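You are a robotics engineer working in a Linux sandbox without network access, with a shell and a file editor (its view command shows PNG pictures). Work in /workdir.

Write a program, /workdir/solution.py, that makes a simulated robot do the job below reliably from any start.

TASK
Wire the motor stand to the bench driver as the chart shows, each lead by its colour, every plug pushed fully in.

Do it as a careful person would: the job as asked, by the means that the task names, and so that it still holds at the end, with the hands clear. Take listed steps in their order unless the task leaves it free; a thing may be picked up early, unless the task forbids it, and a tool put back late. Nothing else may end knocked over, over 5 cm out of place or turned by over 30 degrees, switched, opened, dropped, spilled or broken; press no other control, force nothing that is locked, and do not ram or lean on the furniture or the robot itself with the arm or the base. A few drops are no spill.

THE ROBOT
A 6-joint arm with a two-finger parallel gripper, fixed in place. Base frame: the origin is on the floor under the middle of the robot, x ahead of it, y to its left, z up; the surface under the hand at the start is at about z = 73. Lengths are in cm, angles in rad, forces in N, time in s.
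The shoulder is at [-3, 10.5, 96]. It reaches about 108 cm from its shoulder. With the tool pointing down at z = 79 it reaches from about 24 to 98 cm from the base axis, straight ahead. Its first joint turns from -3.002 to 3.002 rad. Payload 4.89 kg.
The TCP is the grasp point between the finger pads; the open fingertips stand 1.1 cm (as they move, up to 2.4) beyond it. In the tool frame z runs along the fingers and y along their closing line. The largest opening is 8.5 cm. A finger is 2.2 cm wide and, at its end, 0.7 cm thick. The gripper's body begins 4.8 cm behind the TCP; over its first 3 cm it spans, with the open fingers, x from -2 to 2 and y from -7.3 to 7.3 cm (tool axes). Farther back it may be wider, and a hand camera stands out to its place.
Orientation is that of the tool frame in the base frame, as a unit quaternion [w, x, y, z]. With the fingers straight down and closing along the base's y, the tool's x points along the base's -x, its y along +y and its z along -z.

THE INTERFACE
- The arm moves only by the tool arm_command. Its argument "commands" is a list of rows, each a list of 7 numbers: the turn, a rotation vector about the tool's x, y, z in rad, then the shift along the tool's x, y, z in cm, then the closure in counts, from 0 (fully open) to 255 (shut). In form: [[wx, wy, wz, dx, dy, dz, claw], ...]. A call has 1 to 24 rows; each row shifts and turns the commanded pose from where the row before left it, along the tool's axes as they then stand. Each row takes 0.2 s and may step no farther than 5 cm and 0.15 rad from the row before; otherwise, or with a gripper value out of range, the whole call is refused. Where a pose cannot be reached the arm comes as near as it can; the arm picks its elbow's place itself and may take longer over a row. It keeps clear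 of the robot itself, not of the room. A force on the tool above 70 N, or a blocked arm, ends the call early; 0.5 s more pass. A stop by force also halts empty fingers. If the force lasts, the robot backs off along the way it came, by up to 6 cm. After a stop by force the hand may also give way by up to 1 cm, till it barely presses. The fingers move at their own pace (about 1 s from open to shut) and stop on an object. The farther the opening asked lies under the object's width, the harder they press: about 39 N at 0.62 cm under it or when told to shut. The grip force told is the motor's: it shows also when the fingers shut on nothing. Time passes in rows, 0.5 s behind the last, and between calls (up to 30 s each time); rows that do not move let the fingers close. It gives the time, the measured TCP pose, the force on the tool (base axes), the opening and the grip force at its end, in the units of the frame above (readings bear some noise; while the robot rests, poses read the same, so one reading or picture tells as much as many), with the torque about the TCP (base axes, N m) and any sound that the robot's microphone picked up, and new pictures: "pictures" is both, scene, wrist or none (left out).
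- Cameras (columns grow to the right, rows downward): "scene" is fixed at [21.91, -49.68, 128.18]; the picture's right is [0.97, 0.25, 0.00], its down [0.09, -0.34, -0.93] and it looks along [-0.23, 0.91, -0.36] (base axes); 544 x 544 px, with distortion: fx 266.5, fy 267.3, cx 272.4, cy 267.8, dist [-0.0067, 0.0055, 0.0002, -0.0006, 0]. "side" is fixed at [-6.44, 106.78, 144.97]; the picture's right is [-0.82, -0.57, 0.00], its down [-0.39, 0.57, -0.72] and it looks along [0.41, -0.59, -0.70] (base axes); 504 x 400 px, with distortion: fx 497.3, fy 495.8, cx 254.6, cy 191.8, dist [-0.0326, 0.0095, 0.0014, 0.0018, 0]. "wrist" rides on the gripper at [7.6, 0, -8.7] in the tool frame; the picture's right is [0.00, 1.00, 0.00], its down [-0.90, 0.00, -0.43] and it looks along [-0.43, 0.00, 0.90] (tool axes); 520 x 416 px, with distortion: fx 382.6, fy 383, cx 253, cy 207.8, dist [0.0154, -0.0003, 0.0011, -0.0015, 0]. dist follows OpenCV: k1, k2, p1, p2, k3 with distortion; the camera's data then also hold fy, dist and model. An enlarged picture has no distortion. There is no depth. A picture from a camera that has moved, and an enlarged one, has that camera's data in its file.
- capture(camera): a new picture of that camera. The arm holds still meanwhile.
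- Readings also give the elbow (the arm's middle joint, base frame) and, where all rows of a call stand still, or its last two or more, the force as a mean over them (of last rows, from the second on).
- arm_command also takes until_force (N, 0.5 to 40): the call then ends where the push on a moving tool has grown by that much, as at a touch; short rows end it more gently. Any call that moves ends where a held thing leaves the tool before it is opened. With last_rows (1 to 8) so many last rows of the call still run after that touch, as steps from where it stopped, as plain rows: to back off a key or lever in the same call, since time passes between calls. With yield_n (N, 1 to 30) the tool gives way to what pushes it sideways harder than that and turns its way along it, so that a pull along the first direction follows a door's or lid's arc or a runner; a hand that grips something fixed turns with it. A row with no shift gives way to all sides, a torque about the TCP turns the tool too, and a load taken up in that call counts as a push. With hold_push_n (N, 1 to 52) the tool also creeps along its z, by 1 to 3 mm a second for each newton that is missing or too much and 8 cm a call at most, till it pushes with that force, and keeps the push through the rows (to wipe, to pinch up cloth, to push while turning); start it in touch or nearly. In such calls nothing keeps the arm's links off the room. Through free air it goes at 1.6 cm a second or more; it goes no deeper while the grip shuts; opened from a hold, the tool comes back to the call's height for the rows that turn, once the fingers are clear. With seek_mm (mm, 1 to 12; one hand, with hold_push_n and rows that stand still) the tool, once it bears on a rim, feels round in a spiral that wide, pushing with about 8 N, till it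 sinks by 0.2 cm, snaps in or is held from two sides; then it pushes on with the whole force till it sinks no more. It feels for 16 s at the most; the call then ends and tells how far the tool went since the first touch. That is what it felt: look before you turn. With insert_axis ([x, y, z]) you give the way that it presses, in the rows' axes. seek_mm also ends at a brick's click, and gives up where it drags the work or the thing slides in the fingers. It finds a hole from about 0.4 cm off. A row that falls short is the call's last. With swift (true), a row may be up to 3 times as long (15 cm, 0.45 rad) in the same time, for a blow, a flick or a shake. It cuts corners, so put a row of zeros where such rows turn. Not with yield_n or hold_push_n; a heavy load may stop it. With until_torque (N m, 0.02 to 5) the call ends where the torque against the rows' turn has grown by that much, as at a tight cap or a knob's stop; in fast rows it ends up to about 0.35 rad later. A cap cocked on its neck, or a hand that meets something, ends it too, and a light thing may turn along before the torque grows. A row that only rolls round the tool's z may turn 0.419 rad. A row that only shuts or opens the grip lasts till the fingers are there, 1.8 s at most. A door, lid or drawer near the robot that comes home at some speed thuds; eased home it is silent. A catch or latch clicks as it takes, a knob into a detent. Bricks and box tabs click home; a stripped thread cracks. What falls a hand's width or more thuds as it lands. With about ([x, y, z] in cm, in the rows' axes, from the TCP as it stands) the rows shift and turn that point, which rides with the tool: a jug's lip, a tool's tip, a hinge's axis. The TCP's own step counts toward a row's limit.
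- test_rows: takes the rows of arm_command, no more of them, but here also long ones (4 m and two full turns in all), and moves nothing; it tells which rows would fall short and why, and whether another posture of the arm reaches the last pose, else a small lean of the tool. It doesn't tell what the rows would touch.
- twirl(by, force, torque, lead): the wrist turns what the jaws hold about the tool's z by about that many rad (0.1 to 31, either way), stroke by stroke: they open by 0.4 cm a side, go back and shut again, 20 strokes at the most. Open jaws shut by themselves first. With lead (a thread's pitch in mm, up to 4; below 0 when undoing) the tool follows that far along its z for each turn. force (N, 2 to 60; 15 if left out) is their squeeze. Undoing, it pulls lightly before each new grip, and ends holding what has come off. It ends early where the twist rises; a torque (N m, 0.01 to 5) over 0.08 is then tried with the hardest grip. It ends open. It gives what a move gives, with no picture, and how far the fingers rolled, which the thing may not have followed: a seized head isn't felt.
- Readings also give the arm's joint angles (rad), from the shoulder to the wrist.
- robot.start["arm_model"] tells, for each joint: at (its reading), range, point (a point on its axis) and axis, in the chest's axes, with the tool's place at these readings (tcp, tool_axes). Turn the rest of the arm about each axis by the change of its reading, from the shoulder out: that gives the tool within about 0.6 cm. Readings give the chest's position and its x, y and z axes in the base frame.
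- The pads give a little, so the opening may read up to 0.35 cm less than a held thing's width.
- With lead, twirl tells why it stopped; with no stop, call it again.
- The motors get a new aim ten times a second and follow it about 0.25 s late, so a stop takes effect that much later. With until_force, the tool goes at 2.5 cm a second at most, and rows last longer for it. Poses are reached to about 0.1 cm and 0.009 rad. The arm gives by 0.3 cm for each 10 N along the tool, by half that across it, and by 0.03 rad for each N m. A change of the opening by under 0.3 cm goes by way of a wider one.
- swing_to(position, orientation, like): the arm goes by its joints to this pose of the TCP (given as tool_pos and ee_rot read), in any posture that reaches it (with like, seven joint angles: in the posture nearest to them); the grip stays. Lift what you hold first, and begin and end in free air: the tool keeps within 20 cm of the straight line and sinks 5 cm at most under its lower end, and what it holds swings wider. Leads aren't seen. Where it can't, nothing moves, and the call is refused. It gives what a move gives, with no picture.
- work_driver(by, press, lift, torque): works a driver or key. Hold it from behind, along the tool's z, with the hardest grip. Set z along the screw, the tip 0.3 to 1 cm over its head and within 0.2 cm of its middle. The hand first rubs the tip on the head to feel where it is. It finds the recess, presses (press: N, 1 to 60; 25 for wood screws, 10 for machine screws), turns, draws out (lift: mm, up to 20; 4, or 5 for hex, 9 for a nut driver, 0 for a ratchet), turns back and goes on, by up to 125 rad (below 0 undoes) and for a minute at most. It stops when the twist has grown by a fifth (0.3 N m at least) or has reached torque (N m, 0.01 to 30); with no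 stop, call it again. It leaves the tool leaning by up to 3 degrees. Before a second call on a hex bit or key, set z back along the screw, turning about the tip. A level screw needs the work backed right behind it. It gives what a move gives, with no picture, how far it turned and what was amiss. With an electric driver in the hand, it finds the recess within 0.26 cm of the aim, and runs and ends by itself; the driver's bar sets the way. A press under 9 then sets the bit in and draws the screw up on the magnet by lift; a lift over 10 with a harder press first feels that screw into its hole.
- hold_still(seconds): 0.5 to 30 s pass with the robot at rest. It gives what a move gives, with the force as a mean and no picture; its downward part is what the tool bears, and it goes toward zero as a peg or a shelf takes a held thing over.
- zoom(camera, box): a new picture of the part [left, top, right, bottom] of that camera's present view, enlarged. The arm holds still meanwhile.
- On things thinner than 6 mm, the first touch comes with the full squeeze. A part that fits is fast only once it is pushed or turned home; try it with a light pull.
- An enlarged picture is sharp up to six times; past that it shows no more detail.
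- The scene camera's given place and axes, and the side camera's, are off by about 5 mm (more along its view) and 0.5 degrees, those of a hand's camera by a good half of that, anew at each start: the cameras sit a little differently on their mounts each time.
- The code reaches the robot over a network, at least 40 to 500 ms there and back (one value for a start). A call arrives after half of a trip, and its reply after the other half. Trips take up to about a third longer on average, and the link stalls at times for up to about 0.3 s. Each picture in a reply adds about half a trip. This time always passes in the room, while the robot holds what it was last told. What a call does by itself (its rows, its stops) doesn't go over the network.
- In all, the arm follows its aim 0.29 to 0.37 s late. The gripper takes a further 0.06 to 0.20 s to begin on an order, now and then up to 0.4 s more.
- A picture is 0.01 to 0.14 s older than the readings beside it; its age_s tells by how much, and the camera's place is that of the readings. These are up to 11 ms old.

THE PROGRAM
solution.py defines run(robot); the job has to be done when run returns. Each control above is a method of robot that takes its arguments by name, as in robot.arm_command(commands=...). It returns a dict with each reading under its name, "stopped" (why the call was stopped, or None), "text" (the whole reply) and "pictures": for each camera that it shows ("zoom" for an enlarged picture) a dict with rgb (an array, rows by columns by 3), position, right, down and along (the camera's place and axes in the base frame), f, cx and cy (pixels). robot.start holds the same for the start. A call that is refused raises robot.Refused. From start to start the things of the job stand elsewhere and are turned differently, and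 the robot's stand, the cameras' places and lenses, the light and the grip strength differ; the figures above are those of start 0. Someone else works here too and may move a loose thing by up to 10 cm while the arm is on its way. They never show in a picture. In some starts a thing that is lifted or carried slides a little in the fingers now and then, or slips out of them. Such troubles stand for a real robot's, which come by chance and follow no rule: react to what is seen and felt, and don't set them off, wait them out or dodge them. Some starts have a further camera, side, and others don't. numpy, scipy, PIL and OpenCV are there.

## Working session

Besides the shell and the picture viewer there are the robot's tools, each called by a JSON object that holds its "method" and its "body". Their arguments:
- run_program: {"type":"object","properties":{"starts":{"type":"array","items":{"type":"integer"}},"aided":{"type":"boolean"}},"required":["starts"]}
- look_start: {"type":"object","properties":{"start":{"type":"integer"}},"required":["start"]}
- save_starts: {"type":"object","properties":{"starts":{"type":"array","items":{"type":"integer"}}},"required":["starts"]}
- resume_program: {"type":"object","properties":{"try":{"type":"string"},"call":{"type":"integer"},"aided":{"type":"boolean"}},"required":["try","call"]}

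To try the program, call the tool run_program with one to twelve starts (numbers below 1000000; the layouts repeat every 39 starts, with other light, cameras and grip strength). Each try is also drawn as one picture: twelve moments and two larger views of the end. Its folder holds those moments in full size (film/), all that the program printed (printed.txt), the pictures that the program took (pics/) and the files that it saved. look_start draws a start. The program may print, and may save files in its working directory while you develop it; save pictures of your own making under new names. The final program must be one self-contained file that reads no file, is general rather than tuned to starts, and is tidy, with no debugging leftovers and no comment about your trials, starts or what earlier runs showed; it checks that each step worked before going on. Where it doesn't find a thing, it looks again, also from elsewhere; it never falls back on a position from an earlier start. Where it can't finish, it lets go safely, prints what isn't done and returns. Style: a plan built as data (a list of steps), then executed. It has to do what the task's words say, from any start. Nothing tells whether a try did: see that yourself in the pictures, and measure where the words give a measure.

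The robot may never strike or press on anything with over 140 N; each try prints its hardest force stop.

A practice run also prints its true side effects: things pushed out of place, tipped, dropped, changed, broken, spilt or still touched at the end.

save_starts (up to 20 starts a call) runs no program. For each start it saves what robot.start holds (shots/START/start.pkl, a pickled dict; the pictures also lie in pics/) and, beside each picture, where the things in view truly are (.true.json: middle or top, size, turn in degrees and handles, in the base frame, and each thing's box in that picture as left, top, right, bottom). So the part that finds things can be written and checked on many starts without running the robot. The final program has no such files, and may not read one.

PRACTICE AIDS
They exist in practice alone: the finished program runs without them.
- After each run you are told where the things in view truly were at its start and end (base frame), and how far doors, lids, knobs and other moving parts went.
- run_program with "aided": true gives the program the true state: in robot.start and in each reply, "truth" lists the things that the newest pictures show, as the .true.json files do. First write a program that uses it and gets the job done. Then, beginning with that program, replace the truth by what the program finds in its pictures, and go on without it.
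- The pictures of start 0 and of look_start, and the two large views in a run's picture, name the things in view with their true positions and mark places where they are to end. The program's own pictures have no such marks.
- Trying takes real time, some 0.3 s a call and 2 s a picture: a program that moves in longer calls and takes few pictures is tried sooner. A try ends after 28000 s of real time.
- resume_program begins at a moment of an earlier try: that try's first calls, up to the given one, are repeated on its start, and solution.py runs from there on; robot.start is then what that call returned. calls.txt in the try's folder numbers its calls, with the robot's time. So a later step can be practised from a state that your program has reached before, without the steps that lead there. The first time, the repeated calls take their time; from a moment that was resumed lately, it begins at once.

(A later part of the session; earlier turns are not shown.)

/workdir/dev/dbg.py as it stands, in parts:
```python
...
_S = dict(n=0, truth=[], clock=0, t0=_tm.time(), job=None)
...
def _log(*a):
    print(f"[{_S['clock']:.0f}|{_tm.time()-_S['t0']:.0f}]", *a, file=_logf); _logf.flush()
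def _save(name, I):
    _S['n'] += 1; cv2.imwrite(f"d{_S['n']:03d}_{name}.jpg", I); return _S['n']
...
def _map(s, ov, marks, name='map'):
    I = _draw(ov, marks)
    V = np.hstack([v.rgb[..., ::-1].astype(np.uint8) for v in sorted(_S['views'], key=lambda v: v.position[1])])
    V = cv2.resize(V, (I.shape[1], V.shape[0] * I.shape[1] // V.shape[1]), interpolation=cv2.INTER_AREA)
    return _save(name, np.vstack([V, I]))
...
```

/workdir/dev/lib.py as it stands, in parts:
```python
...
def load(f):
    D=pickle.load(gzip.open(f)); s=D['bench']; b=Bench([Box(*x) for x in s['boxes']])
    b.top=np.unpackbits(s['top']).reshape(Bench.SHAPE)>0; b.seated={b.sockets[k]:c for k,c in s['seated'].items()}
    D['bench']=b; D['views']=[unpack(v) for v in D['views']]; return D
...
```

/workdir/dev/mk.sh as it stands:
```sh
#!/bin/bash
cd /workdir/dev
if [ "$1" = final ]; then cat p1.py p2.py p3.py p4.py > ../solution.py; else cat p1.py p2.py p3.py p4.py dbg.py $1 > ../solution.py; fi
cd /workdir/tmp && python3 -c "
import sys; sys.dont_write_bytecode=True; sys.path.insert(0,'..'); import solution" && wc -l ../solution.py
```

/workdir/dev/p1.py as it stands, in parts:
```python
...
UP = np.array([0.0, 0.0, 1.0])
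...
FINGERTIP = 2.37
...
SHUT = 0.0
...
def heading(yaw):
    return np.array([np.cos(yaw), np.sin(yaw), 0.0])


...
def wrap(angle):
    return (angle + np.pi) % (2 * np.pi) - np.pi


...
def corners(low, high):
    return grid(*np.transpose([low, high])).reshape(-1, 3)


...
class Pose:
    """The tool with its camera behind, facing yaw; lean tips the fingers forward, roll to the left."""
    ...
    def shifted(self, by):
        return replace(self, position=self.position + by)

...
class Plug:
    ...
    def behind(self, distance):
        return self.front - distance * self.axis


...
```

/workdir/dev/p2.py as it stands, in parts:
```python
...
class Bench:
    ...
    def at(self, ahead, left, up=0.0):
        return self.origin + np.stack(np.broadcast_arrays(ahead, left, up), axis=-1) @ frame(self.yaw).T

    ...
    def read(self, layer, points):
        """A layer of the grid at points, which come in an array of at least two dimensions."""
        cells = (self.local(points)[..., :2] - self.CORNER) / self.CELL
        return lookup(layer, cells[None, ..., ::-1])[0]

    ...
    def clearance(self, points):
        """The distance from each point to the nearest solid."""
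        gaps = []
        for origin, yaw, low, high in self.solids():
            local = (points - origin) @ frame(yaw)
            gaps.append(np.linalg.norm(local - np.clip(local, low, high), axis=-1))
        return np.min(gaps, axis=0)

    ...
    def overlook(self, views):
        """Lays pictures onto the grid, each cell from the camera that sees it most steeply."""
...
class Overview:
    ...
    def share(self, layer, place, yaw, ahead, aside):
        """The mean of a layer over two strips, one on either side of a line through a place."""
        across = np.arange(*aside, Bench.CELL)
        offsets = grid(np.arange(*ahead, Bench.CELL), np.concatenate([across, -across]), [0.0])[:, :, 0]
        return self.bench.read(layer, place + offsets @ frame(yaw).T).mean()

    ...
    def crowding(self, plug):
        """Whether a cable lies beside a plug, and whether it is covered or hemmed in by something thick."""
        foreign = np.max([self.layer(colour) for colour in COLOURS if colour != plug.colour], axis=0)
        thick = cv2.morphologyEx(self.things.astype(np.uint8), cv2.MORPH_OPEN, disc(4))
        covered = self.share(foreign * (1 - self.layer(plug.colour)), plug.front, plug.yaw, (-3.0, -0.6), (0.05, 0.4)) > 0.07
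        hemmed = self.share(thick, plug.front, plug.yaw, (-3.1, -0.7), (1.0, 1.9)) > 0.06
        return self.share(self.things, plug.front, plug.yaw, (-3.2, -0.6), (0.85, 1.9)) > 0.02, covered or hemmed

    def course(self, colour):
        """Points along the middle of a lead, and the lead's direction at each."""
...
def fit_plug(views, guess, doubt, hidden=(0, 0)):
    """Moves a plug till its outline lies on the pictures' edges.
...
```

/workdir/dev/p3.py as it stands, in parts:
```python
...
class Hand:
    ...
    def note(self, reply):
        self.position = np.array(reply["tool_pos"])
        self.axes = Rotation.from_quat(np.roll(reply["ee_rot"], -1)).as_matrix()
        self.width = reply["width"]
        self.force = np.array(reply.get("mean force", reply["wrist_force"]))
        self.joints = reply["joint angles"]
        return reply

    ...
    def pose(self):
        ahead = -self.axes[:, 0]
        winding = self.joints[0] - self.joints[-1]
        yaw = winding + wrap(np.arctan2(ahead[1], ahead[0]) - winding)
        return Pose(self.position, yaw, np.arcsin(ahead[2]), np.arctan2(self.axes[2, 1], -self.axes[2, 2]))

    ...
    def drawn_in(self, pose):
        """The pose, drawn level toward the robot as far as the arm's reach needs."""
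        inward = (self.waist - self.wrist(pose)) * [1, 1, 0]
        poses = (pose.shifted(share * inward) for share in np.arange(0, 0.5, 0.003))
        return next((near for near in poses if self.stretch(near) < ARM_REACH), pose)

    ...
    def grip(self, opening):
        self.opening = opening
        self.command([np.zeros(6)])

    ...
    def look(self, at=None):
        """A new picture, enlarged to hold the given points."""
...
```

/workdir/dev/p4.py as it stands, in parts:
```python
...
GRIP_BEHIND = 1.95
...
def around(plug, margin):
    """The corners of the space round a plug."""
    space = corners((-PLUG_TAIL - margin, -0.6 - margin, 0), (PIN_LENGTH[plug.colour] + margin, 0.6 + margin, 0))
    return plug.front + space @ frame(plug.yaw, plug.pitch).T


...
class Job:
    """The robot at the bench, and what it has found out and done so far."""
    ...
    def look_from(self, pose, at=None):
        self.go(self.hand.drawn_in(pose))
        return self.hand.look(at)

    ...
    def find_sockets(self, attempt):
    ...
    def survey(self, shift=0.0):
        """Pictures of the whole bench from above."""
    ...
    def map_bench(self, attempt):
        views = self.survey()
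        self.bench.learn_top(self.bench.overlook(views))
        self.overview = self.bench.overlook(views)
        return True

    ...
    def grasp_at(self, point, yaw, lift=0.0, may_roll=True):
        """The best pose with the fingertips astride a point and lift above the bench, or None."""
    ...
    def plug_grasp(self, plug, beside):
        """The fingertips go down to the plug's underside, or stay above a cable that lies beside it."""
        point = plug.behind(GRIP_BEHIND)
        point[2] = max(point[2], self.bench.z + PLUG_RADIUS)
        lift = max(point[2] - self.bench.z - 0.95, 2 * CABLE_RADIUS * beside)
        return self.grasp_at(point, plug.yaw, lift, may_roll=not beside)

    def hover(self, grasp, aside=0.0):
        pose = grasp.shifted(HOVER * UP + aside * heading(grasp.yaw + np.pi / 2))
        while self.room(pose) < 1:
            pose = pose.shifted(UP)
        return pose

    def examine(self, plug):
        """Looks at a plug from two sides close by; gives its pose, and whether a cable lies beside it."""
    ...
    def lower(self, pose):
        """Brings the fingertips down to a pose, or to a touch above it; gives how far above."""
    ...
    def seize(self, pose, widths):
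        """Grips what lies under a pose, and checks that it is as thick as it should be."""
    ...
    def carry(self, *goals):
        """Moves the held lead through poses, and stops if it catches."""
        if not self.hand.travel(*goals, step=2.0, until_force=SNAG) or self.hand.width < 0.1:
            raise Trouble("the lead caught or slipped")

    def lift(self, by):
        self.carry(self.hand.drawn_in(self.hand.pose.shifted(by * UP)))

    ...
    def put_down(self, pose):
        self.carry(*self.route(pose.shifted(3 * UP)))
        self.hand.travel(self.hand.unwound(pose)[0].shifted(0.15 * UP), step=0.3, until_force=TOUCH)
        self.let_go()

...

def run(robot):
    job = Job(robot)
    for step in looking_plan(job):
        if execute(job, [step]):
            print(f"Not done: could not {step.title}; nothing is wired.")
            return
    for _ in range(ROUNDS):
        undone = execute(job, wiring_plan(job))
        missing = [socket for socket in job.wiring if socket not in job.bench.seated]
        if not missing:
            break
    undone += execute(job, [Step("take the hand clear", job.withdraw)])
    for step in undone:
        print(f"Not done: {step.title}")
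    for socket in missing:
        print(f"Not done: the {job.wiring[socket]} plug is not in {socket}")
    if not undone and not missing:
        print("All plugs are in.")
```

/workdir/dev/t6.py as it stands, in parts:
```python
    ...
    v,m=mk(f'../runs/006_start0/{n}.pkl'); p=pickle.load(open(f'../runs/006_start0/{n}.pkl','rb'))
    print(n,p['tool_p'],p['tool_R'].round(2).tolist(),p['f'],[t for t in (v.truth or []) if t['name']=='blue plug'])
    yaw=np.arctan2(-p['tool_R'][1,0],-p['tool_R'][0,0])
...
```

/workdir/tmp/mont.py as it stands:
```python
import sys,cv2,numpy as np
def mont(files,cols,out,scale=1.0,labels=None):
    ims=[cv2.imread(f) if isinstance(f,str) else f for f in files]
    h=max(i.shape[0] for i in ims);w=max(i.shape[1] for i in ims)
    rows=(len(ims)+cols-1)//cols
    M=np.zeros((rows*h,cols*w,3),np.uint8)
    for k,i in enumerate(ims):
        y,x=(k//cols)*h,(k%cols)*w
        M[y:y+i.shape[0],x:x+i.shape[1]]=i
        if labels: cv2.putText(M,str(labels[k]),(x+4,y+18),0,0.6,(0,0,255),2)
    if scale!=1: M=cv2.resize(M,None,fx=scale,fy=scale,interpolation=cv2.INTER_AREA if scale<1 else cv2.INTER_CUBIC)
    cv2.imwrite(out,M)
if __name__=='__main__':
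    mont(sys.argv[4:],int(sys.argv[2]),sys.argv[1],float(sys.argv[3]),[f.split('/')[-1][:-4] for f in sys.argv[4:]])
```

View /workdir/tmp/m1.png

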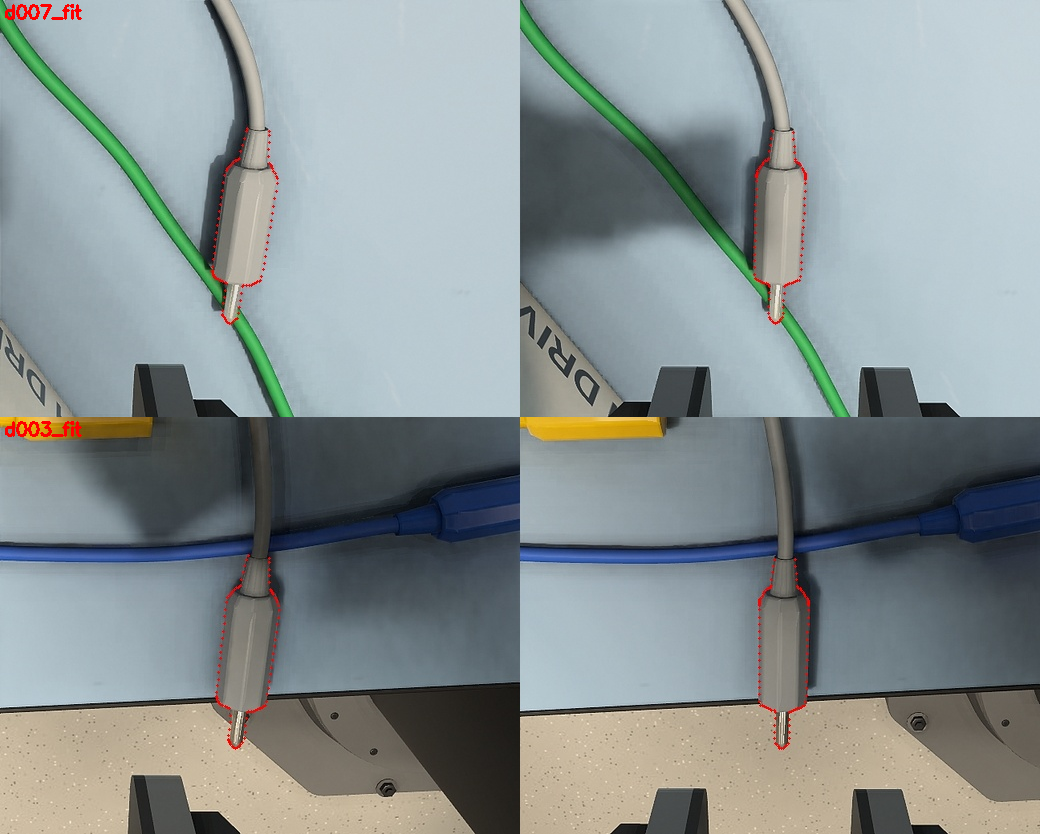

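View /workdir/tmp/m2.png

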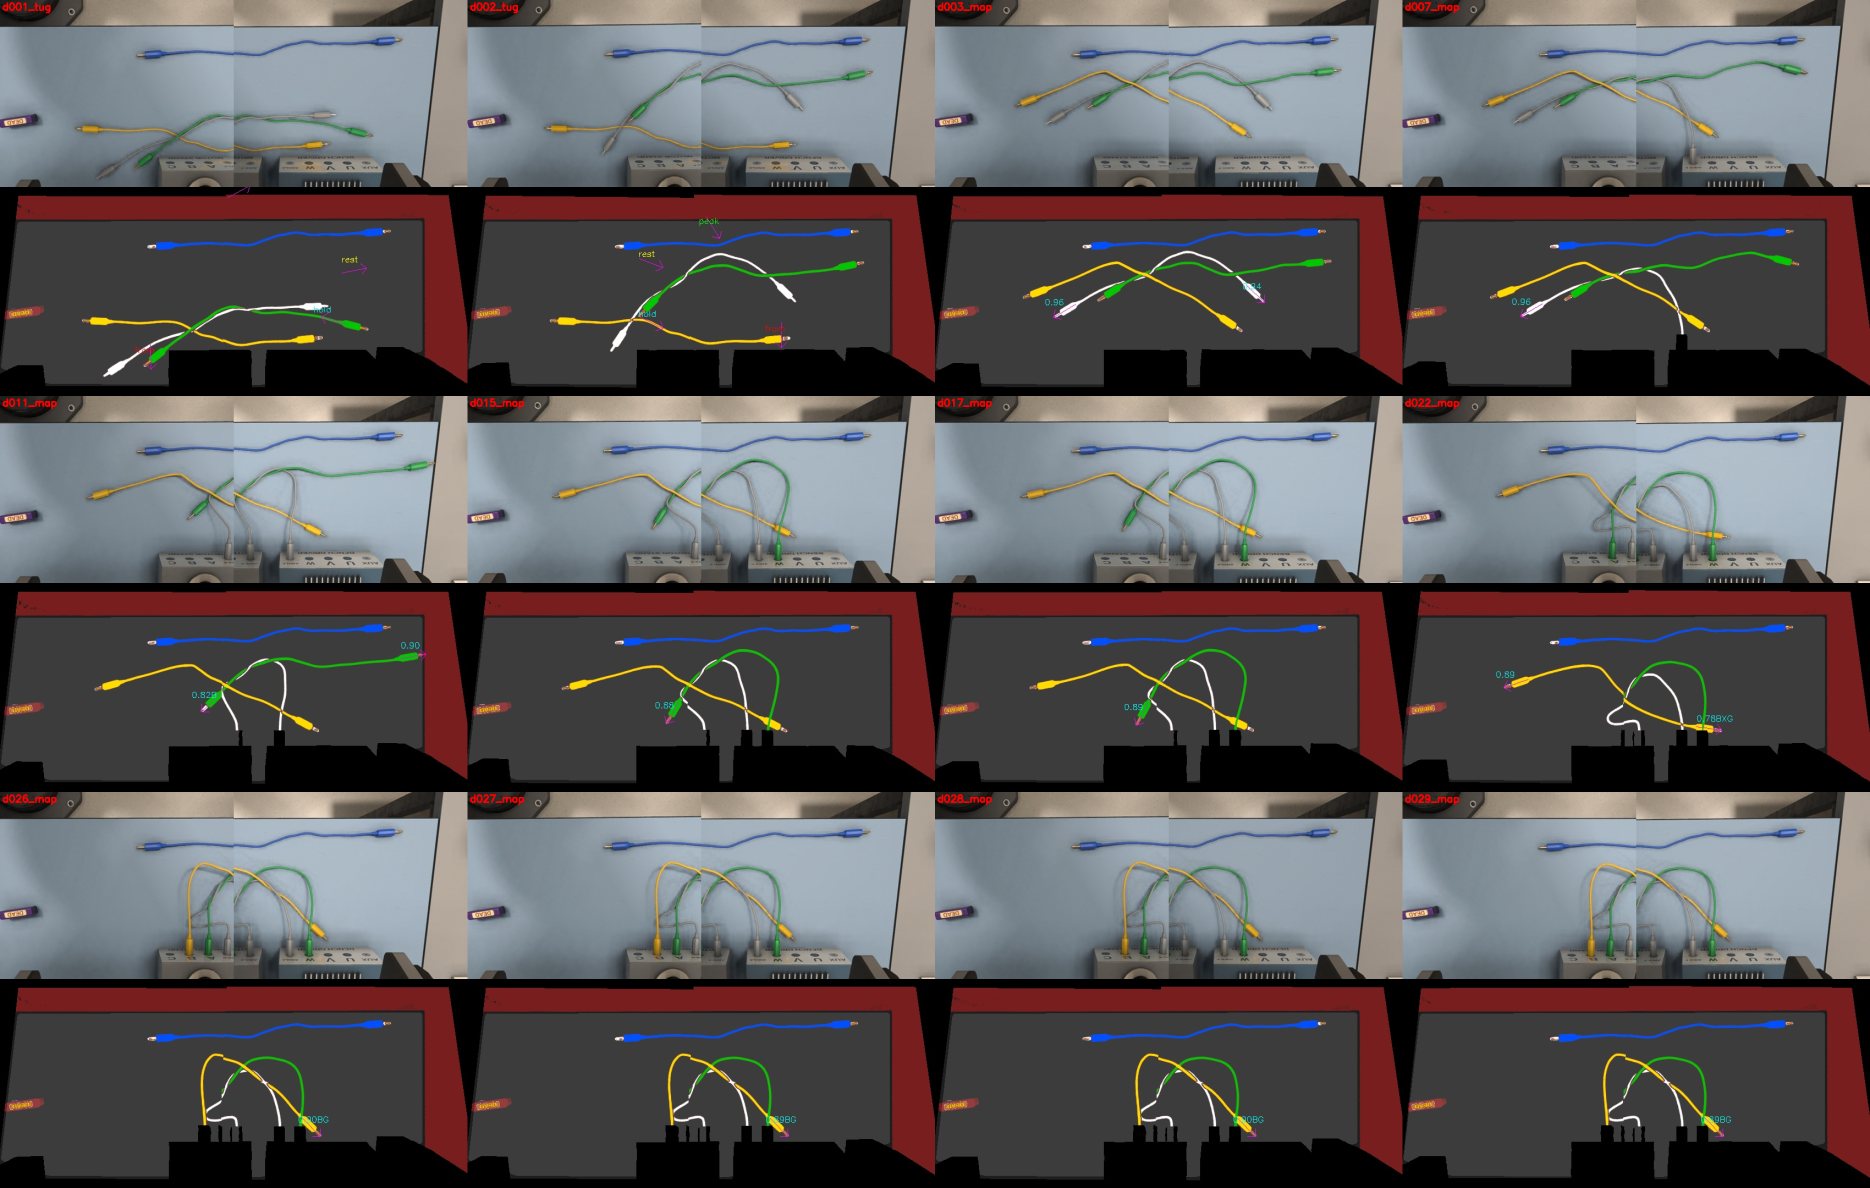

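```bash
cd /workdir/dev; cat >> dbg.py <<'EOF'
_said = []
def print(*a, file=None, _p=print):
    if file is not None: return _p(*a, file=file)
    if a[0].startswith(('Not done', 'All')): _p(*a)
EOF
cat > x2.py <<'EOF'

def _tr(job, name, cam='scene'):
    r = job.hand.robot.capture(camera=cam); _save(cam, r['pictures'][cam]['rgb'][..., ::-1])
    return [np.array(t['centre']) for t in r['truth'] if t['name'] == name]
def run(robot):
    job = Job(robot); job.find_sockets(0); job.map_bench(0); b, h = job.bench, job.hand; L = b.local
    best = None
    for c in ('green', 'grey', 'yellow'):
        P = job.overview.plugs(c)[:2]
        if len(P) < 2: continue
        for p, q in (P, P[::-1]):
            if job.plug_grasp(p, False) is not None and not any(job.overview.crowding(p)):
                k = b.clearance(q.behind(2))
                if best is None or k < best[0]: best = k, p, q
    _, p, q = best; c = p.colour
    _log('lead', c, L(p.front), L(q.front))
    p, _ = job.examine(p); job.seize(job.plug_grasp(p, False), (1, 1.4)); job.lift(4)
    sgn = np.sign(L(p.front)[1]); yaw = h.pose.yaw + wrap(b.yaw + sgn * np.pi / 2 - h.pose.yaw)
    def show(t): _log(t, 'hand', L(h.position), 'F', h.force, [L(x) for x in _tr(job, c + ' plug')])
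    G = -sgn * 10
    for left, up in ((sgn * 20, 15), (sgn * 14, 28), (sgn * 5, 38), (G + sgn * 6, 46)):
        job.carry(h.drawn_in(Pose(b.at(-14, left, up), yaw))); show('up')
    h.robot.hold_still(seconds=2); show('hang')
    for left, up in ((6, 41), (10, 36), (17, 30), (25, 21), (32, 11), (36, 4)):
        job.carry(h.drawn_in(Pose(b.at(-14, G + sgn * left, up), yaw))); show('down')
    job.put_down(Pose(b.at(-14, G + sgn * 36, FINGERTIP), yaw)); show('laid')
    job.overview = b.overlook(job.survey()); _map(job, job.overview, [])
EOF
cat > x3.py <<'EOF'

def run(robot):
    job = Job(robot); job.find_sockets(0); job.map_bench(0); b, h = job.bench, job.hand; L = b.local
    rnd = np.random.default_rng(int(abs(robot.start['tool_pos'][0]) * 100))
    p = max(job.overview.plugs('blue')[:2], key=lambda p: p.front[1])
    pts, yaws = job.overview.course('yellow'); k = np.argmin(np.abs(L(pts)[:, 1] - (L(pts)[:, 1].max() - 13)))
    cy = p.yaw + wrap(2 * (yaws[k] - p.yaw)) / 2; at = pts[k]
    p, _ = job.examine(p); job.seize(job.plug_grasp(p, False), (1, 1.4))
    def truth():
        T = [np.array(t['centre']) for t in _S['truth'] if t['name'] == 'blue plug']
        t = min(T, key=lambda t: np.linalg.norm(t - h.position)); return (t - h.position) @ h.axes
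    for trial in range(4):
        job.lift(3)
        gap, ang = rnd.uniform(0.8, 1.5), rnd.uniform(-0.3, 0.3)
        g = job.grasp_at(at + gap * heading(cy + np.pi / 2), cy + ang, 0.7); job.put_down(g)
        grasp = g.shifted(-0.7 * UP)
        views = [job.look_from(job.hover(grasp, a), at + corners((-5, -5, 0), (5, 5, 0))) for a in (5, 0)]
        ov = b.overlook(views[1:]); q = min(ov.plugs('blue'), key=lambda q: np.linalg.norm(q.front - at))
        p = fit_plug(views, replace(q, front=q.behind(0.2) + 0.1 * UP), (0.3, 0.15, 0.3, 0.06, 0.1))
        pt = p.behind(GRIP_BEHIND); pt[2] = b.z + 0.6
        op = next((o for o in np.arange(2.6, 6, 0.3) if ov.share(ov.things, pt, p.yaw, (-1.3, 1.3), (o / 2 - 0.2, o / 2 + 0.9)) < 0.005), None)
        _log('trial gap %.2f ang %.2f' % (gap, ang), 'opening', op)
        if op is None: op = 4.0
        h.opening = op; job.lower(job.grasp_at(pt, p.yaw)); h.grip(SHUT); w = h.width; h.grip(SHUT); z = h.position[2]
        I = h.look(around(p, 3)).rgb; job.lift(4); J = h.look(around(p, 6)).rgb
        _log('RESULT opening %.1f width %.2f %.2f z %.2f' % (op, w, h.width, z), 'in hand', truth())
        _save('sq', np.hstack([views[1].rgb, I, J])[..., ::-1])
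        if h.width < 0.9: return
        pts, yaws = b.overlook([views[1]]).course('yellow')
EOF
cat > x4.py <<'EOF'
EOF
python3 - <<'EOF'
a=open('/workdir/dev/x2.py').read().replace('def run(','def run2(');b=open('/workdir/dev/x3.py').read().replace('def run(','def run3(')
open('/workdir/dev/x4.py','w').write(a+b+'''
def run(robot):
    j = Job(robot)
    if round(robot.start["tool_pos"][0], 1) in SQ: run3(robot)
    else: run2(robot)
SQ = %s
''' % [round(float(__import__('pickle').load(open(f'/workdir/shots/{k}/start.pkl','rb'))['tool_pos'][0]),1) for k in (2,9,12)])
EOF
./mk.sh x4.py; tail -2 x4.py
```

```text
1522 ../solution.py
    else: run2(robot)
SQ = [35.0, 26.8, 50.0]
```

{"method": "run_program", "body": {"starts": [2,9,12,1,29,36], "aided": true}}

```text
start 2: the program ran to its end; ended at 183 s after 89 calls; force stops 0; side effects: rig blue a is still touched; picture: runs/015_start2/film.png
truly, at the start (base frame, cm): green lead middle [45.0, 50.7, 73.3]; green plug middle [44.6, 70.5, 73.6], turned -159.0 degrees; green plug middle [45.3, 30.9, 73.6], turned -136.0 degrees; grey lead middle [43.2, 44.1, 73.3]; grey plug middle [46.3, 63.5, 73.6], turned 84.0 degrees; grey plug middle [40.2, 24.6, 73.6], turned -40.0 degrees; yellow lead middle [33.4, 56.2, 73.3]; yellow plug middle [33.9, 76.0, 73.6], turned -92.0 degrees; yellow plug middle [32.9, 36.4, 73.6], turned -127.0 degrees; blue lead middle [29.0, 46.5, 73.3]; blue plug middle [27.9, 66.3, 73.6], turned -16.0 degrees; blue plug middle [30.2, 26.7, 73.6], turned -124.0 degrees; dead battery middle [42.1, 9.0, 74.4], turned -82.0 degrees; white dome middle [47.1, -6.0, 83.6], turned -90.0 degrees; ball robot middle [47.1, -6.0, 79.0], turned -90.0 degrees
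truly, at the end (base frame, cm): green lead middle [45.0, 50.7, 73.3]; green plug middle [44.6, 70.5, 73.6], turned -159.0 degrees; green plug middle [45.3, 30.9, 73.6], turned -136.0 degrees; grey lead middle [43.2, 44.1, 73.3]; grey plug middle [46.3, 63.5, 73.6], turned 84.0 degrees; grey plug middle [40.2, 24.6, 73.6], turned -40.0 degrees; yellow lead middle [32.3, 56.0, 73.3]; yellow plug middle [36.0, 75.3, 73.6], turned -176.0 degrees; yellow plug middle [33.2, 36.5, 73.6], turned -14.0 degrees; blue lead middle [31.1, 46.3, 74.8]; blue plug middle [33.0, 65.6, 77.9], turned -12.0 degrees; blue plug middle [29.8, 26.6, 73.6], turned -163.0 degrees; bearing carton middle [29.6, 90.5, 74.0], turned 7.0 degrees; sensor carton middle [16.6, 90.5, 73.9], turned -6.0 degrees; brown spares box right back ear middle [32.9, 98.0, 73.1], turned to 0.0 degrees (shut 90.0, open 0.0); brown spares box right side middle [23.9, 98.0, 73.1], turned to 0.0 degrees (shut 90.0, open 0.0)
truly, parts that move: brown spares box right back ear turns from 90 (shut) to 0 (open) degrees: 0 at the start, 0 to 0 on the way, 0 at the end; brown spares box right side turns from 90 (shut) to 0 (open) degrees: 0 at the start, 0 to 0 on the way, 0 at the end; brown spares box right front ear turns from 90 (shut) to 0 (open) degrees: -0 at the start, -0 to -0 on the way, -0 at the end
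[ WARN:0@129.771] global loadsave.cpp:1063 imwrite_ Unsupported depth image for selected encoder is fallbacked to CV_8U.

start 9: the program ran to its end; ended at 217 s after 91 calls; force stops 0; side effects: rig blue a is still touched; rig yellow lead is still touched; picture: runs/015_start9/film.png
truly, at the start (base frame, cm): green lead middle [41.5, 65.4, 73.3]; green plug middle [43.2, 85.1, 73.6], turned -158.0 degrees; green plug middle [39.8, 45.7, 73.6], turned -139.0 degrees; grey lead middle [35.8, 63.0, 73.3]; grey plug middle [38.0, 82.6, 73.6], turned -34.0 degrees; grey plug middle [33.6, 43.5, 73.6], turned -124.0 degrees; yellow lead middle [30.9, 53.7, 73.3]; yellow plug middle [31.4, 73.5, 73.6], turned -92.0 degrees; yellow plug middle [30.4, 33.9, 73.6], turned -127.0 degrees; blue lead middle [26.5, 62.8, 73.3]; blue plug middle [27.3, 82.6, 73.6], turned -21.0 degrees; blue plug middle [25.6, 43.0, 73.6], turned -130.0 degrees; dead battery middle [37.1, 19.0, 74.4], turned -82.0 degrees
truly, at the end (base frame, cm): green lead middle [41.5, 65.4, 73.3]; green plug middle [43.2, 85.1, 73.6], turned -158.0 degrees; green plug middle [39.8, 45.7, 73.6], turned -139.0 degrees; grey lead middle [35.8, 63.0, 73.3]; grey plug middle [38.0, 82.6, 73.6], turned -34.0 degrees; grey plug middle [33.6, 43.5, 73.6], turned -124.0 degrees; yellow lead middle [30.3, 53.4, 75.2]; yellow plug middle [33.9, 72.0, 73.8], turned 75.0 degrees; yellow plug middle [30.4, 33.8, 73.6], turned -70.0 degrees; blue lead middle [28.2, 42.9, 75.1]; blue plug middle [30.2, 62.0, 77.9], turned 92.0 degrees; blue plug middle [22.5, 24.1, 73.6], turned 176.0 degrees; wiring chart middle [64.2, 60.7, 86.3], turned -89.0 degrees; bearing carton middle [24.6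, 100.5, 74.0], turned 7.0 degrees; dead battery middle [37.1, 19.0, 74.4], turned -82.0 degrees; sensor carton middle [11.6, 100.5, 73.9], turned -6.0 degrees
truly, parts that move: brown spares box right back ear turns from 90 (shut) to 0 (open) degrees: 0 at the start, 0 to 0 on the way, 0 at the end; brown spares box right side turns from 90 (shut) to 0 (open) degrees: 0 at the start, 0 to 0 on the way, 0 at the end
[ WARN:0@181.253] global loadsave.cpp:1063 imwrite_ Unsupported depth image for selected encoder is fallbacked to CV_8U.

start 12: the program ran to its end; ended at 204 s after 89 calls; force stops 0; side effects: rig blue a is still touched; picture: runs/015_start12/film.png
truly, at the start (base frame, cm): green lead middle [51.1, 60.8, 73.3]; green plug middle [49.8, 80.6, 73.6], turned -149.0 degrees; green plug middle [52.5, 41.1, 73.6], turned -131.0 degrees; grey lead middle [43.7, 50.3, 73.3]; grey plug middle [44.8, 69.9, 73.6], turned -31.0 degrees; grey plug middle [42.5, 30.6, 73.6], turned -121.0 degrees; yellow lead middle [39.4, 51.9, 73.3]; yellow plug middle [39.6, 71.7, 73.6], turned -91.0 degrees; yellow plug middle [39.2, 32.1, 73.6], turned -126.0 degrees; blue lead middle [34.9, 59.0, 73.3]; blue plug middle [34.6, 78.8, 73.6], turned -18.0 degrees; blue plug middle [35.2, 39.2, 73.6], turned -127.0 degrees; dead battery middle [47.1, 14.0, 74.4], turned -82.0 degrees; white dome middle [52.1, -1.0, 83.6], turned -90.0 degrees; ball robot middle [52.1, -1.0, 79.0], turned -90.0 degrees
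truly, at the end (base frame, cm): green lead middle [51.1, 60.8, 73.3]; green plug middle [49.8, 80.6, 73.6], turned -149.0 degrees; green plug middle [52.5, 41.1, 73.6], turned -131.0 degrees; grey lead middle [43.7, 50.3, 73.3]; grey plug middle [44.8, 69.9, 73.6], turned -31.0 degrees; grey plug middle [42.5, 30.6, 73.6], turned -121.0 degrees; yellow lead middle [39.1, 51.3, 73.3]; yellow plug middle [41.4, 70.9, 73.6], turned 177.0 degrees; yellow plug middle [39.4, 31.5, 73.6], turned -57.0 degrees; blue lead middle [36.6, 40.8, 74.7]; blue plug middle [39.1, 60.1, 78.0], turned -149.0 degrees; blue plug middle [32.5, 21.6, 73.6], turned -47.0 degrees; wiring chart middle [74.5, 56.5, 86.3], turned -90.0 degrees; bearing carton middle [34.6, 95.5, 74.0], turned 7.0 degrees; sensor carton middle [21.6, 95.5, 73.9], turned -6.0 degrees; brown spares box right back ear middle [37.9, 103.0, 73.1], turned to 0.0 degrees (shut 90.0, open 0.0)
truly, parts that move: brown spares box right back ear turns from 90 (shut) to 0 (open) degrees: 0 at the start, 0 to 0 on the way, 0 at the end; brown spares box right lid wing turns from 90 (shut) to 0 (open) degrees: 0 at the start, 0 to 0 on the way, 0 at the end; brown spares box right side turns from 90 (shut) to 0 (open) degrees: 0 at the start, 0 to 0 on the way, 0 at the end
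[ WARN:0@176.307] global loadsave.cpp:1063 imwrite_ Unsupported depth image for selected encoder is fallbacked to CV_8U.

start 1: the program ran to its end; ended at 143 s after 56 calls; force stops 0; side effects: none; picture: runs/015_start1/film.png
truly, at the start (base frame, cm): green lead middle [42.1, 60.5, 73.3]; green plug middle [43.0, 80.3, 73.6], turned -155.0 degrees; green plug middle [41.2, 40.7, 73.6], turned -137.0 degrees; grey lead middle [36.4, 57.3, 73.3]; grey plug middle [36.6, 77.0, 73.6], turned -28.0 degrees; grey plug middle [36.3, 37.6, 73.6], turned -118.0 degrees; yellow lead middle [31.7, 50.0, 73.3]; yellow plug middle [28.3, 69.5, 73.6], turned -80.0 degrees; yellow plug middle [35.1, 30.5, 73.6], turned -116.0 degrees; blue lead middle [25.1, 51.8, 73.3]; blue plug middle [22.7, 71.4, 73.6], turned -12.0 degrees; blue plug middle [27.5, 32.1, 73.6], turned -121.0 degrees; dead battery middle [37.1, 14.0, 74.4], turned -82.0 degrees
truly, at the end (base frame, cm): green lead middle [33.6, 68.0, 73.6]; green plug middle [30.0, 86.4, 73.7], turned 179.0 degrees; green plug middle [31.2, 48.9, 73.7], turned 80.0 degrees; grey lead middle [36.5, 57.3, 73.3]; grey plug middle [36.6, 77.0, 73.6], turned -9.0 degrees; grey plug middle [36.3, 37.6, 73.6], turned -26.0 degrees; yellow lead middle [31.7, 50.0, 73.3]; yellow plug middle [28.3, 69.5, 73.6], turned -105.0 degrees; yellow plug middle [35.1, 30.5, 73.6], turned -120.0 degrees; blue lead middle [25.1, 51.8, 73.3]; blue plug middle [22.7, 71.4, 73.6], turned -12.0 degrees; blue plug middle [27.5, 32.1, 73.6], turned -121.0 degrees; dead battery middle [37.1, 14.0, 74.4], turned -82.0 degrees
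truly, parts that move: brown spares box right back ear turns from 90 (shut) to 0 (open) degrees: 0 at the start, 0 to 0 on the way, 0 at the end; brown spares box right lid wing turns from 90 (shut) to 0 (open) degrees: 0 at the start, 0 to 0 on the way, 0 at the end; brown spares box right side turns from 90 (shut) to 0 (open) degrees: 0 at the start, 0 to 0 on the way, 0 at the end

start 29: the program ran to its end; ended at 170 s after 56 calls; force stops 0; side effects: none; picture: runs/015_start29/film.png
truly, at the start (base frame, cm): green lead middle [44.8, 46.9, 73.5]; green plug middle [43.0, 66.2, 73.6], turned -159.0 degrees; green plug middle [39.8, 28.2, 73.6], turned 10.0 degrees; grey lead middle [47.7, 42.3, 73.3]; grey plug middle [46.5, 62.0, 73.6], turned -86.0 degrees; grey plug middle [50.2, 22.7, 73.6], turned -71.0 degrees; yellow lead middle [44.1, 32.4, 73.3]; yellow plug middle [39.8, 51.6, 73.6], turned -3.0 degrees; yellow plug middle [48.0, 13.0, 73.6], turned 170.0 degrees; blue lead middle [29.0, 47.5, 73.3]; blue plug middle [27.7, 67.3, 73.6], turned -15.0 degrees; blue plug middle [30.3, 27.7, 73.6], turned -124.0 degrees; ball robot leaflet middle [69.0, -11.0, 86.3], turned -90.0 degrees; white dome middle [47.1, -11.0, 83.6], turned -90.0 degrees; ball robot middle [47.1, -11.0, 79.0], turned -90.0 degrees; dead battery middle [42.1, 4.0, 74.4], turned -82.0 degrees
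truly, at the end (base frame, cm): green lead middle [42.6, 46.8, 73.4]; green plug middle [43.0, 66.4, 73.6], turned 6.0 degrees; green plug middle [39.9, 27.3, 73.6], turned 172.0 degrees; grey lead middle [37.6, 40.4, 73.4]; grey plug middle [35.9, 59.8, 73.6], turned -51.0 degrees; grey plug middle [35.7, 21.0, 73.7], turned 86.0 degrees; yellow lead middle [44.1, 32.4, 73.3]; yellow plug middle [39.8, 51.6, 73.6], turned -147.0 degrees; yellow plug middle [48.0, 13.0, 73.6], turned 177.0 degrees; blue lead middle [29.0, 47.5, 73.3]; blue plug middle [27.7, 67.3, 73.6], turned -15.0 degrees; blue plug middle [30.3, 27.7, 73.6], turned -124.0 degrees; wiring chart middle [69.5, 46.5, 86.3], turned -90.0 degrees
truly, parts that move: brown spares box right lid wing turns from 90 (shut) to 0 (open) degrees: 0 at the start, 0 to 0 on the way, 0 at the end

start 36: the program ran to its end; ended at 151 s after 58 calls; force stops 0; side effects: none; picture: runs/015_start36/film.png
truly, at the start (base frame, cm): green lead middle [48.5, 64.6, 73.5]; green plug middle [49.9, 83.9, 73.6], turned 169.0 degrees; green plug middle [55.6, 47.2, 73.6], turned 129.0 degrees; grey lead middle [49.6, 57.6, 73.5]; grey plug middle [46.2, 76.8, 73.6], turned 174.0 degrees; grey plug middle [57.7, 39.8, 73.6], turned 26.0 degrees; yellow lead middle [51.1, 56.0, 73.3]; yellow plug middle [52.2, 75.5, 73.6], turned -1.0 degrees; yellow plug middle [48.8, 36.5, 73.6], turned -8.0 degrees; blue lead middle [34.0, 68.1, 73.3]; blue plug middle [32.7, 87.9, 73.6], turned -15.0 degrees; blue plug middle [35.2, 48.4, 73.6], turned -124.0 degrees; white dome middle [52.1, 9.0, 83.6], turned -90.0 degrees; dead battery middle [47.1, 24.0, 74.4], turned -82.0 degrees; ball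 robot middle [52.1, 9.0, 79.0], turned -90.0 degrees; ball robot leaflet middle [74.0, 9.0, 86.3], turned -90.0 degrees
truly, at the end (base frame, cm): green lead middle [44.5, 72.7, 73.4]; green plug middle [37.4, 88.4, 73.7], turned -160.0 degrees; green plug middle [39.1, 55.4, 73.6], turned -39.0 degrees; grey lead middle [35.6, 59.3, 73.6]; grey plug middle [41.2, 72.8, 73.6], turned 125.0 degrees; grey plug middle [48.6, 51.8, 73.6], turned 85.0 degrees; yellow lead middle [51.2, 56.1, 73.3]; yellow plug middle [52.2, 75.6, 73.6], turned 40.0 degrees; yellow plug middle [48.8, 36.5, 73.6], turned 40.0 degrees; blue lead middle [34.0, 68.1, 73.3]; blue plug middle [32.7, 87.9, 73.6], turned -24.0 degrees; blue plug middle [35.2, 48.4, 73.6], turned -28.0 degrees; dead battery middle [47.1, 24.0, 74.4], turned -82.0 degrees
truly, parts that move: brown spares box right back ear turns from 90 (shut) to 0 (open) degrees: 0 at the start, 0 to 0 on the way, 0 at the end; brown spares box right lid wing turns from 90 (shut) to 0 (open) degrees: 0 at the start, 0 to 0 on the way, 0 at the end; brown spares box right side turns from 90 (shut) to 0 (open) degrees: 0 at the start, 0 to 0 on the way, 0 at the end
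```

```bash
cd /workdir/runs; for k in 2 9 12; do grep -E "trial|RESULT|lowered" 015_start$k/log.txt | cut -d']' -f2- | cut -c1-90| tail -12; done; for k in 1 29 36; do grep -E "hand|lead" 015_start$k/log.txt | sed 's/array//g' | cut -d']' -f2-| cut -c1-150; done; cd ../tmp; python3 mont.py m1.png 2 0.6 ../runs/015_start*/d*_sq.jpg
```

```text
 trial gap 0.90 ang 0.02 opening 3.4999999999999996
   lowered [ 0.16 -0.09 -0.06] z 75.31 lean 0.00 roll 0.00 yaw 1.67
 RESULT opening 3.5 width 1.18 1.18 z 75.43 in hand [-1.51  0.05  1.79]
 trial gap 1.33 ang -0.27 opening 2.6
   lowered [0.05 0.1  0.04] z 75.41 lean 0.00 roll 0.00 yaw 1.50
 RESULT opening 2.6 width 1.24 1.24 z 75.44 in hand [-1.14 -0.04  1.77]
 trial gap 0.80 ang 0.16 opening 2.9
   lowered [-0.02  0.02  0.04] z 75.41 lean 0.00 roll 0.00 yaw 1.77
 RESULT opening 2.9 width 1.29 1.29 z 75.46 in hand [-1.22 -0.    1.57]
 trial gap 1.11 ang -0.26 opening 2.6
   lowered [-0.07  0.14  0.07] z 75.44 lean 0.00 roll 0.00 yaw 1.43
 RESULT opening 2.6 width 1.24 1.24 z 75.44 in hand [-1.17 -0.01  1.37]
 trial gap 1.00 ang -0.19 opening 3.4999999999999996
   lowered [ 0.11  0.11 -0.06] z 75.31 lean 0.00 roll 0.00 yaw 1.50
 RESULT opening 3.5 width 1.21 1.21 z 75.42 in hand [-1.07  0.01  1.76]
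 trial gap 1.07 ang 0.21 opening 2.6
   lowered [0.01 0.01 0.01] z 75.38 lean 0.00 roll 0.00 yaw 1.71
 RESULT opening 2.6 width 1.19 1.19 z 75.43 in hand [-1.25  0.03  1.63]
 trial gap 0.82 ang -0.11 opening 2.9
   lowered [ 0.06  0.06 -0.01] z 75.36 lean 0.00 roll 0.00 yaw 1.55
 RESULT opening 2.9 width 1.27 1.26 z 75.55 in hand [-1.12  0.08  1.88]
 trial gap 1.32 ang 0.15 opening 3.1999999999999997
   lowered [ 0.07  0.09 -0.03] z 75.34 lean 0.00 roll 0.00 yaw 1.70
 RESULT opening 3.2 width 1.22 1.22 z 75.44 in hand [-1.43 -0.08  1.52]
 trial gap 0.96 ang 0.16 opening 2.9
   lowered [ 0.02  0.02 -0.06] z 75.35 lean 0.00 roll 0.00 yaw 1.70
 RESULT opening 2.9 width 1.19 1.19 z 75.42 in hand [-1.14  0.04  1.79]
 trial gap 0.85 ang 0.05 opening 2.6
   lowered [-0.18 -0.04  0.09] z 75.50 lean 0.00 roll 0.00 yaw 1.65
 RESULT opening 2.6 width 1.18 1.19 z 75.51 in hand [-1.25 -0.02  1.86]
 trial gap 1.34 ang 0.06 opening 2.6
   lowered [ 0.01  0.11 -0.02] z 75.39 lean 0.00 roll 0.00 yaw 1.68
 RESULT opening 2.6 width 1.23 1.23 z 75.44 in hand [-1.09 -0.04  0.98]
 trial gap 1.34 ang -0.12 opening 2.6
   lowered [ 0.03  0.02 -0.  ] z 75.41 lean 0.00 roll 0.00 yaw 1.49
 RESULT opening 2.6 width 1.19 1.19 z 75.44 in hand [-1.13  0.02  1.44]
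 lead green [-1.46 22.78  0.6 ] [ -3.37 -18.26   0.6 ]
 up hand [-13.97  19.87  14.91] F [-0.03 -0.13 -0.05] [([-13.98,  21.18,  13.05]), ([ -3.95, -13.54,   0.55])]
 up hand [-14.03  13.86  28.04] F [-0.11 -0.03  0.15] [([-13.99,  15.18,  26.15]), ([ -5.55, -10.34,   0.95])]
 up hand [-14.13   4.94  38.23] F [-0.33  0.22 -0.29] [([-14.11,   6.28,  36.45]), ([-10.93,  -4.13,   2.25])]
 up hand [-13.74  -3.9   45.99] F [ 0.2  -0.23 -0.44] [([-13.73,  -2.52,  44.15]), ([-13.64,  -8.52,   9.25])]
 hang hand [-13.74  -3.9   45.99] F [ 0.2  -0.23 -0.44] [([-13.73,  -2.52,  44.15]), ([-13.55,  -9.52,   9.25])]
 down hand [-14.15  -4.02  40.89] F [-0.19  0.44 -0.66] [([-14.13,  -2.62,  39.05]), ([-13.75, -10.02,   4.25])]
 down hand [-13.99  -0.03  35.9 ] F [ 0.    0.02 -0.14] [([-14.02,   1.38,  34.05]), ([-13.75, -10.72,   2.05])]
 down hand [-13.91   6.91  30.05] F [ 0.09  0.24 -0.14] [([-13.91,   8.28,  28.25]), ([-13.35,  -9.22,   0.65])]
 down hand [-14.05  14.91  21.  ] F [ 0.1   0.08 -0.25] [([-14.09,  16.28,  19.15]), ([-13.45,  -9.32,   0.65])]
 down hand [-14.03  22.03  10.96] F [-0.12  0.44 -0.15] [([-14.07,  23.38,   9.15]), ([-13.45,  -9.32,   0.65])]
 down hand [-14.04  26.03   4.01] F [ 0.03  0.28 -0.1 ] [([-14.06,  27.38,   2.15]), ([-13.45,  -9.32,   0.65])]
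 laid hand [-13.78  25.9   11.08] F [-0.1  -0.22  0.23] [([-14.56,  28.18,   0.65]), ([-13.45,  -9.32,   0.65])]
 lead grey [  0.8  -26.47   0.6 ] [-3.1  14.47  0.6 ]
 up hand [-14.01 -19.95  15.03] F [ 0.01  0.23 -0.1 ] [([-2.68, 12.64,  0.63]), ([-14.03, -21.24,  13.23])]
 up hand [-13.94 -14.05  27.99] F [ 0.24  0.01 -0.16] [([-4.38,  9.65,  0.93]), ([-13.92, -15.34,  26.13])]
 up hand [-14.05  -5.08  38.1 ] F [ 0.   -0.26 -0.07] [([-9.89,  4.15,  2.33]), ([-14.11,  -6.34,  36.23])]
 up hand [-13.98   4.04  45.93] F [ 0.12  0.06 -0.11] [([-13.68,   8.76,   9.33]), ([-13.99,   2.76,  44.13])]
 hang hand [-13.98   4.04  45.93] F [ 0.12  0.06 -0.11] [([-13.68,   9.56,   9.43]), ([-13.99,   2.76,  44.13])]
 down hand [-14.03   3.97  41.09] F [ 0.05 -0.08 -0.59] [([-13.78,   9.96,   4.53]), ([-13.99,   2.66,  39.23])]
 down hand [-14.15   0.08  35.97] F [ 0.12  0.16 -0.37] [([-13.78,  10.46,   2.03]), ([-14.2 ,  -1.24,  34.13])]
 down hand [-13.99  -7.1   30.16] F [ 0.06 -0.16 -0.49] [([-12.98,   9.56,   0.73]), ([-14.01,  -8.34,  28.33])]
 down hand [-13.93 -14.99  20.97] F [ 0.11  0.19 -0.05] [([-13.48,   9.36,   0.63]), ([-13.92, -16.24,  19.13])]
 down hand [-14.02 -21.96  10.8 ] F [ 0.32 -0.36 -0.11] [([-13.68,  10.66,   0.63]), ([-14.03, -23.24,   8.93])]
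 down hand [-13.96 -25.88   3.93] F [-0.07 -0.08 -0.27] [([-13.78,  10.86,   0.63]), ([-13.94, -27.14,   2.13])]
 laid hand [-14.01 -26.02  11.  ] F [-0.21  0.02  0.61] [([-13.68,  11.46,   0.63]), ([-13.94, -27.34,   0.73])]
 lead green [-4.54 16.38  0.6 ] [  1.55 -21.66   0.6 ]
 up hand [-15.78  15.14  15.12] F [-0.01 -0.22 -0.08] [([-15.83,  16.3 ,  12.69]), ([ -1.55, -16.86,   0.69])]
 up hand [-15.4   10.79  28.01] F [ 0.16 -0.31 -0.13] [([-15.42,  12.  ,  25.59]), ([ -4.46, -12.97,   1.09])]
 up hand [-14.1    5.05  37.88] F [ 0.19  0.13 -0.81] [([-14.11,   6.21,  35.39]), ([-7.57, -8.88,  3.89])]
 up hand [-14.01  -4.06  46.09] F [ 0.16 -0.07 -0.38] [([-13.98,  -2.89,  43.59]), ([ -9.26, -11.68,  10.09])]
 hang hand [-14.01  -4.06  46.09] F [ 0.16 -0.07 -0.38] [([-13.98,  -2.89,  43.59]), ([ -9.26, -11.68,  10.09])]
 down hand [-13.92  -4.1   41.01] F [-0.11 -0.03 -0.07] [([-13.98,  -2.89,  38.59]), ([-13.56, -12.59,   4.99])]
 down hand [-14.13   0.12  35.84] F [ 0.04  0.05 -0.51] [([-14.19,   1.31,  33.39]), ([-14.96, -12.89,   1.69])]
 down hand [-13.91   7.21  30.03] F [ 0.06 -0.15 -0.06] [([-13.91,   8.41,  27.59]), ([-14.66, -12.29,   0.79])]
 down hand [-14.74  13.05  21.05] F [-0.11  0.02 -0.12] [([-14.72,  14.21,  18.59]), ([-15.16, -12.  ,   0.59])]
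 down hand [-16.35  15.91  10.96] F [-0.24  0.38 -0.25] [([-16.33,  17.1 ,   8.59]), ([-15.46, -12.9 ,   0.59])]
 down hand [-17.06  17.41   3.94] F [-0.12 -0.08 -0.5 ] [([-17.04,  18.6 ,   1.49]), ([-15.46, -12.9 ,   0.59])]
 laid hand [-17.2   16.98  11.12] F [ 0.04 -0.02  0.17] [([-17.24,  20.  ,   0.69]), ([-15.46, -13.  ,   0.59])]
```

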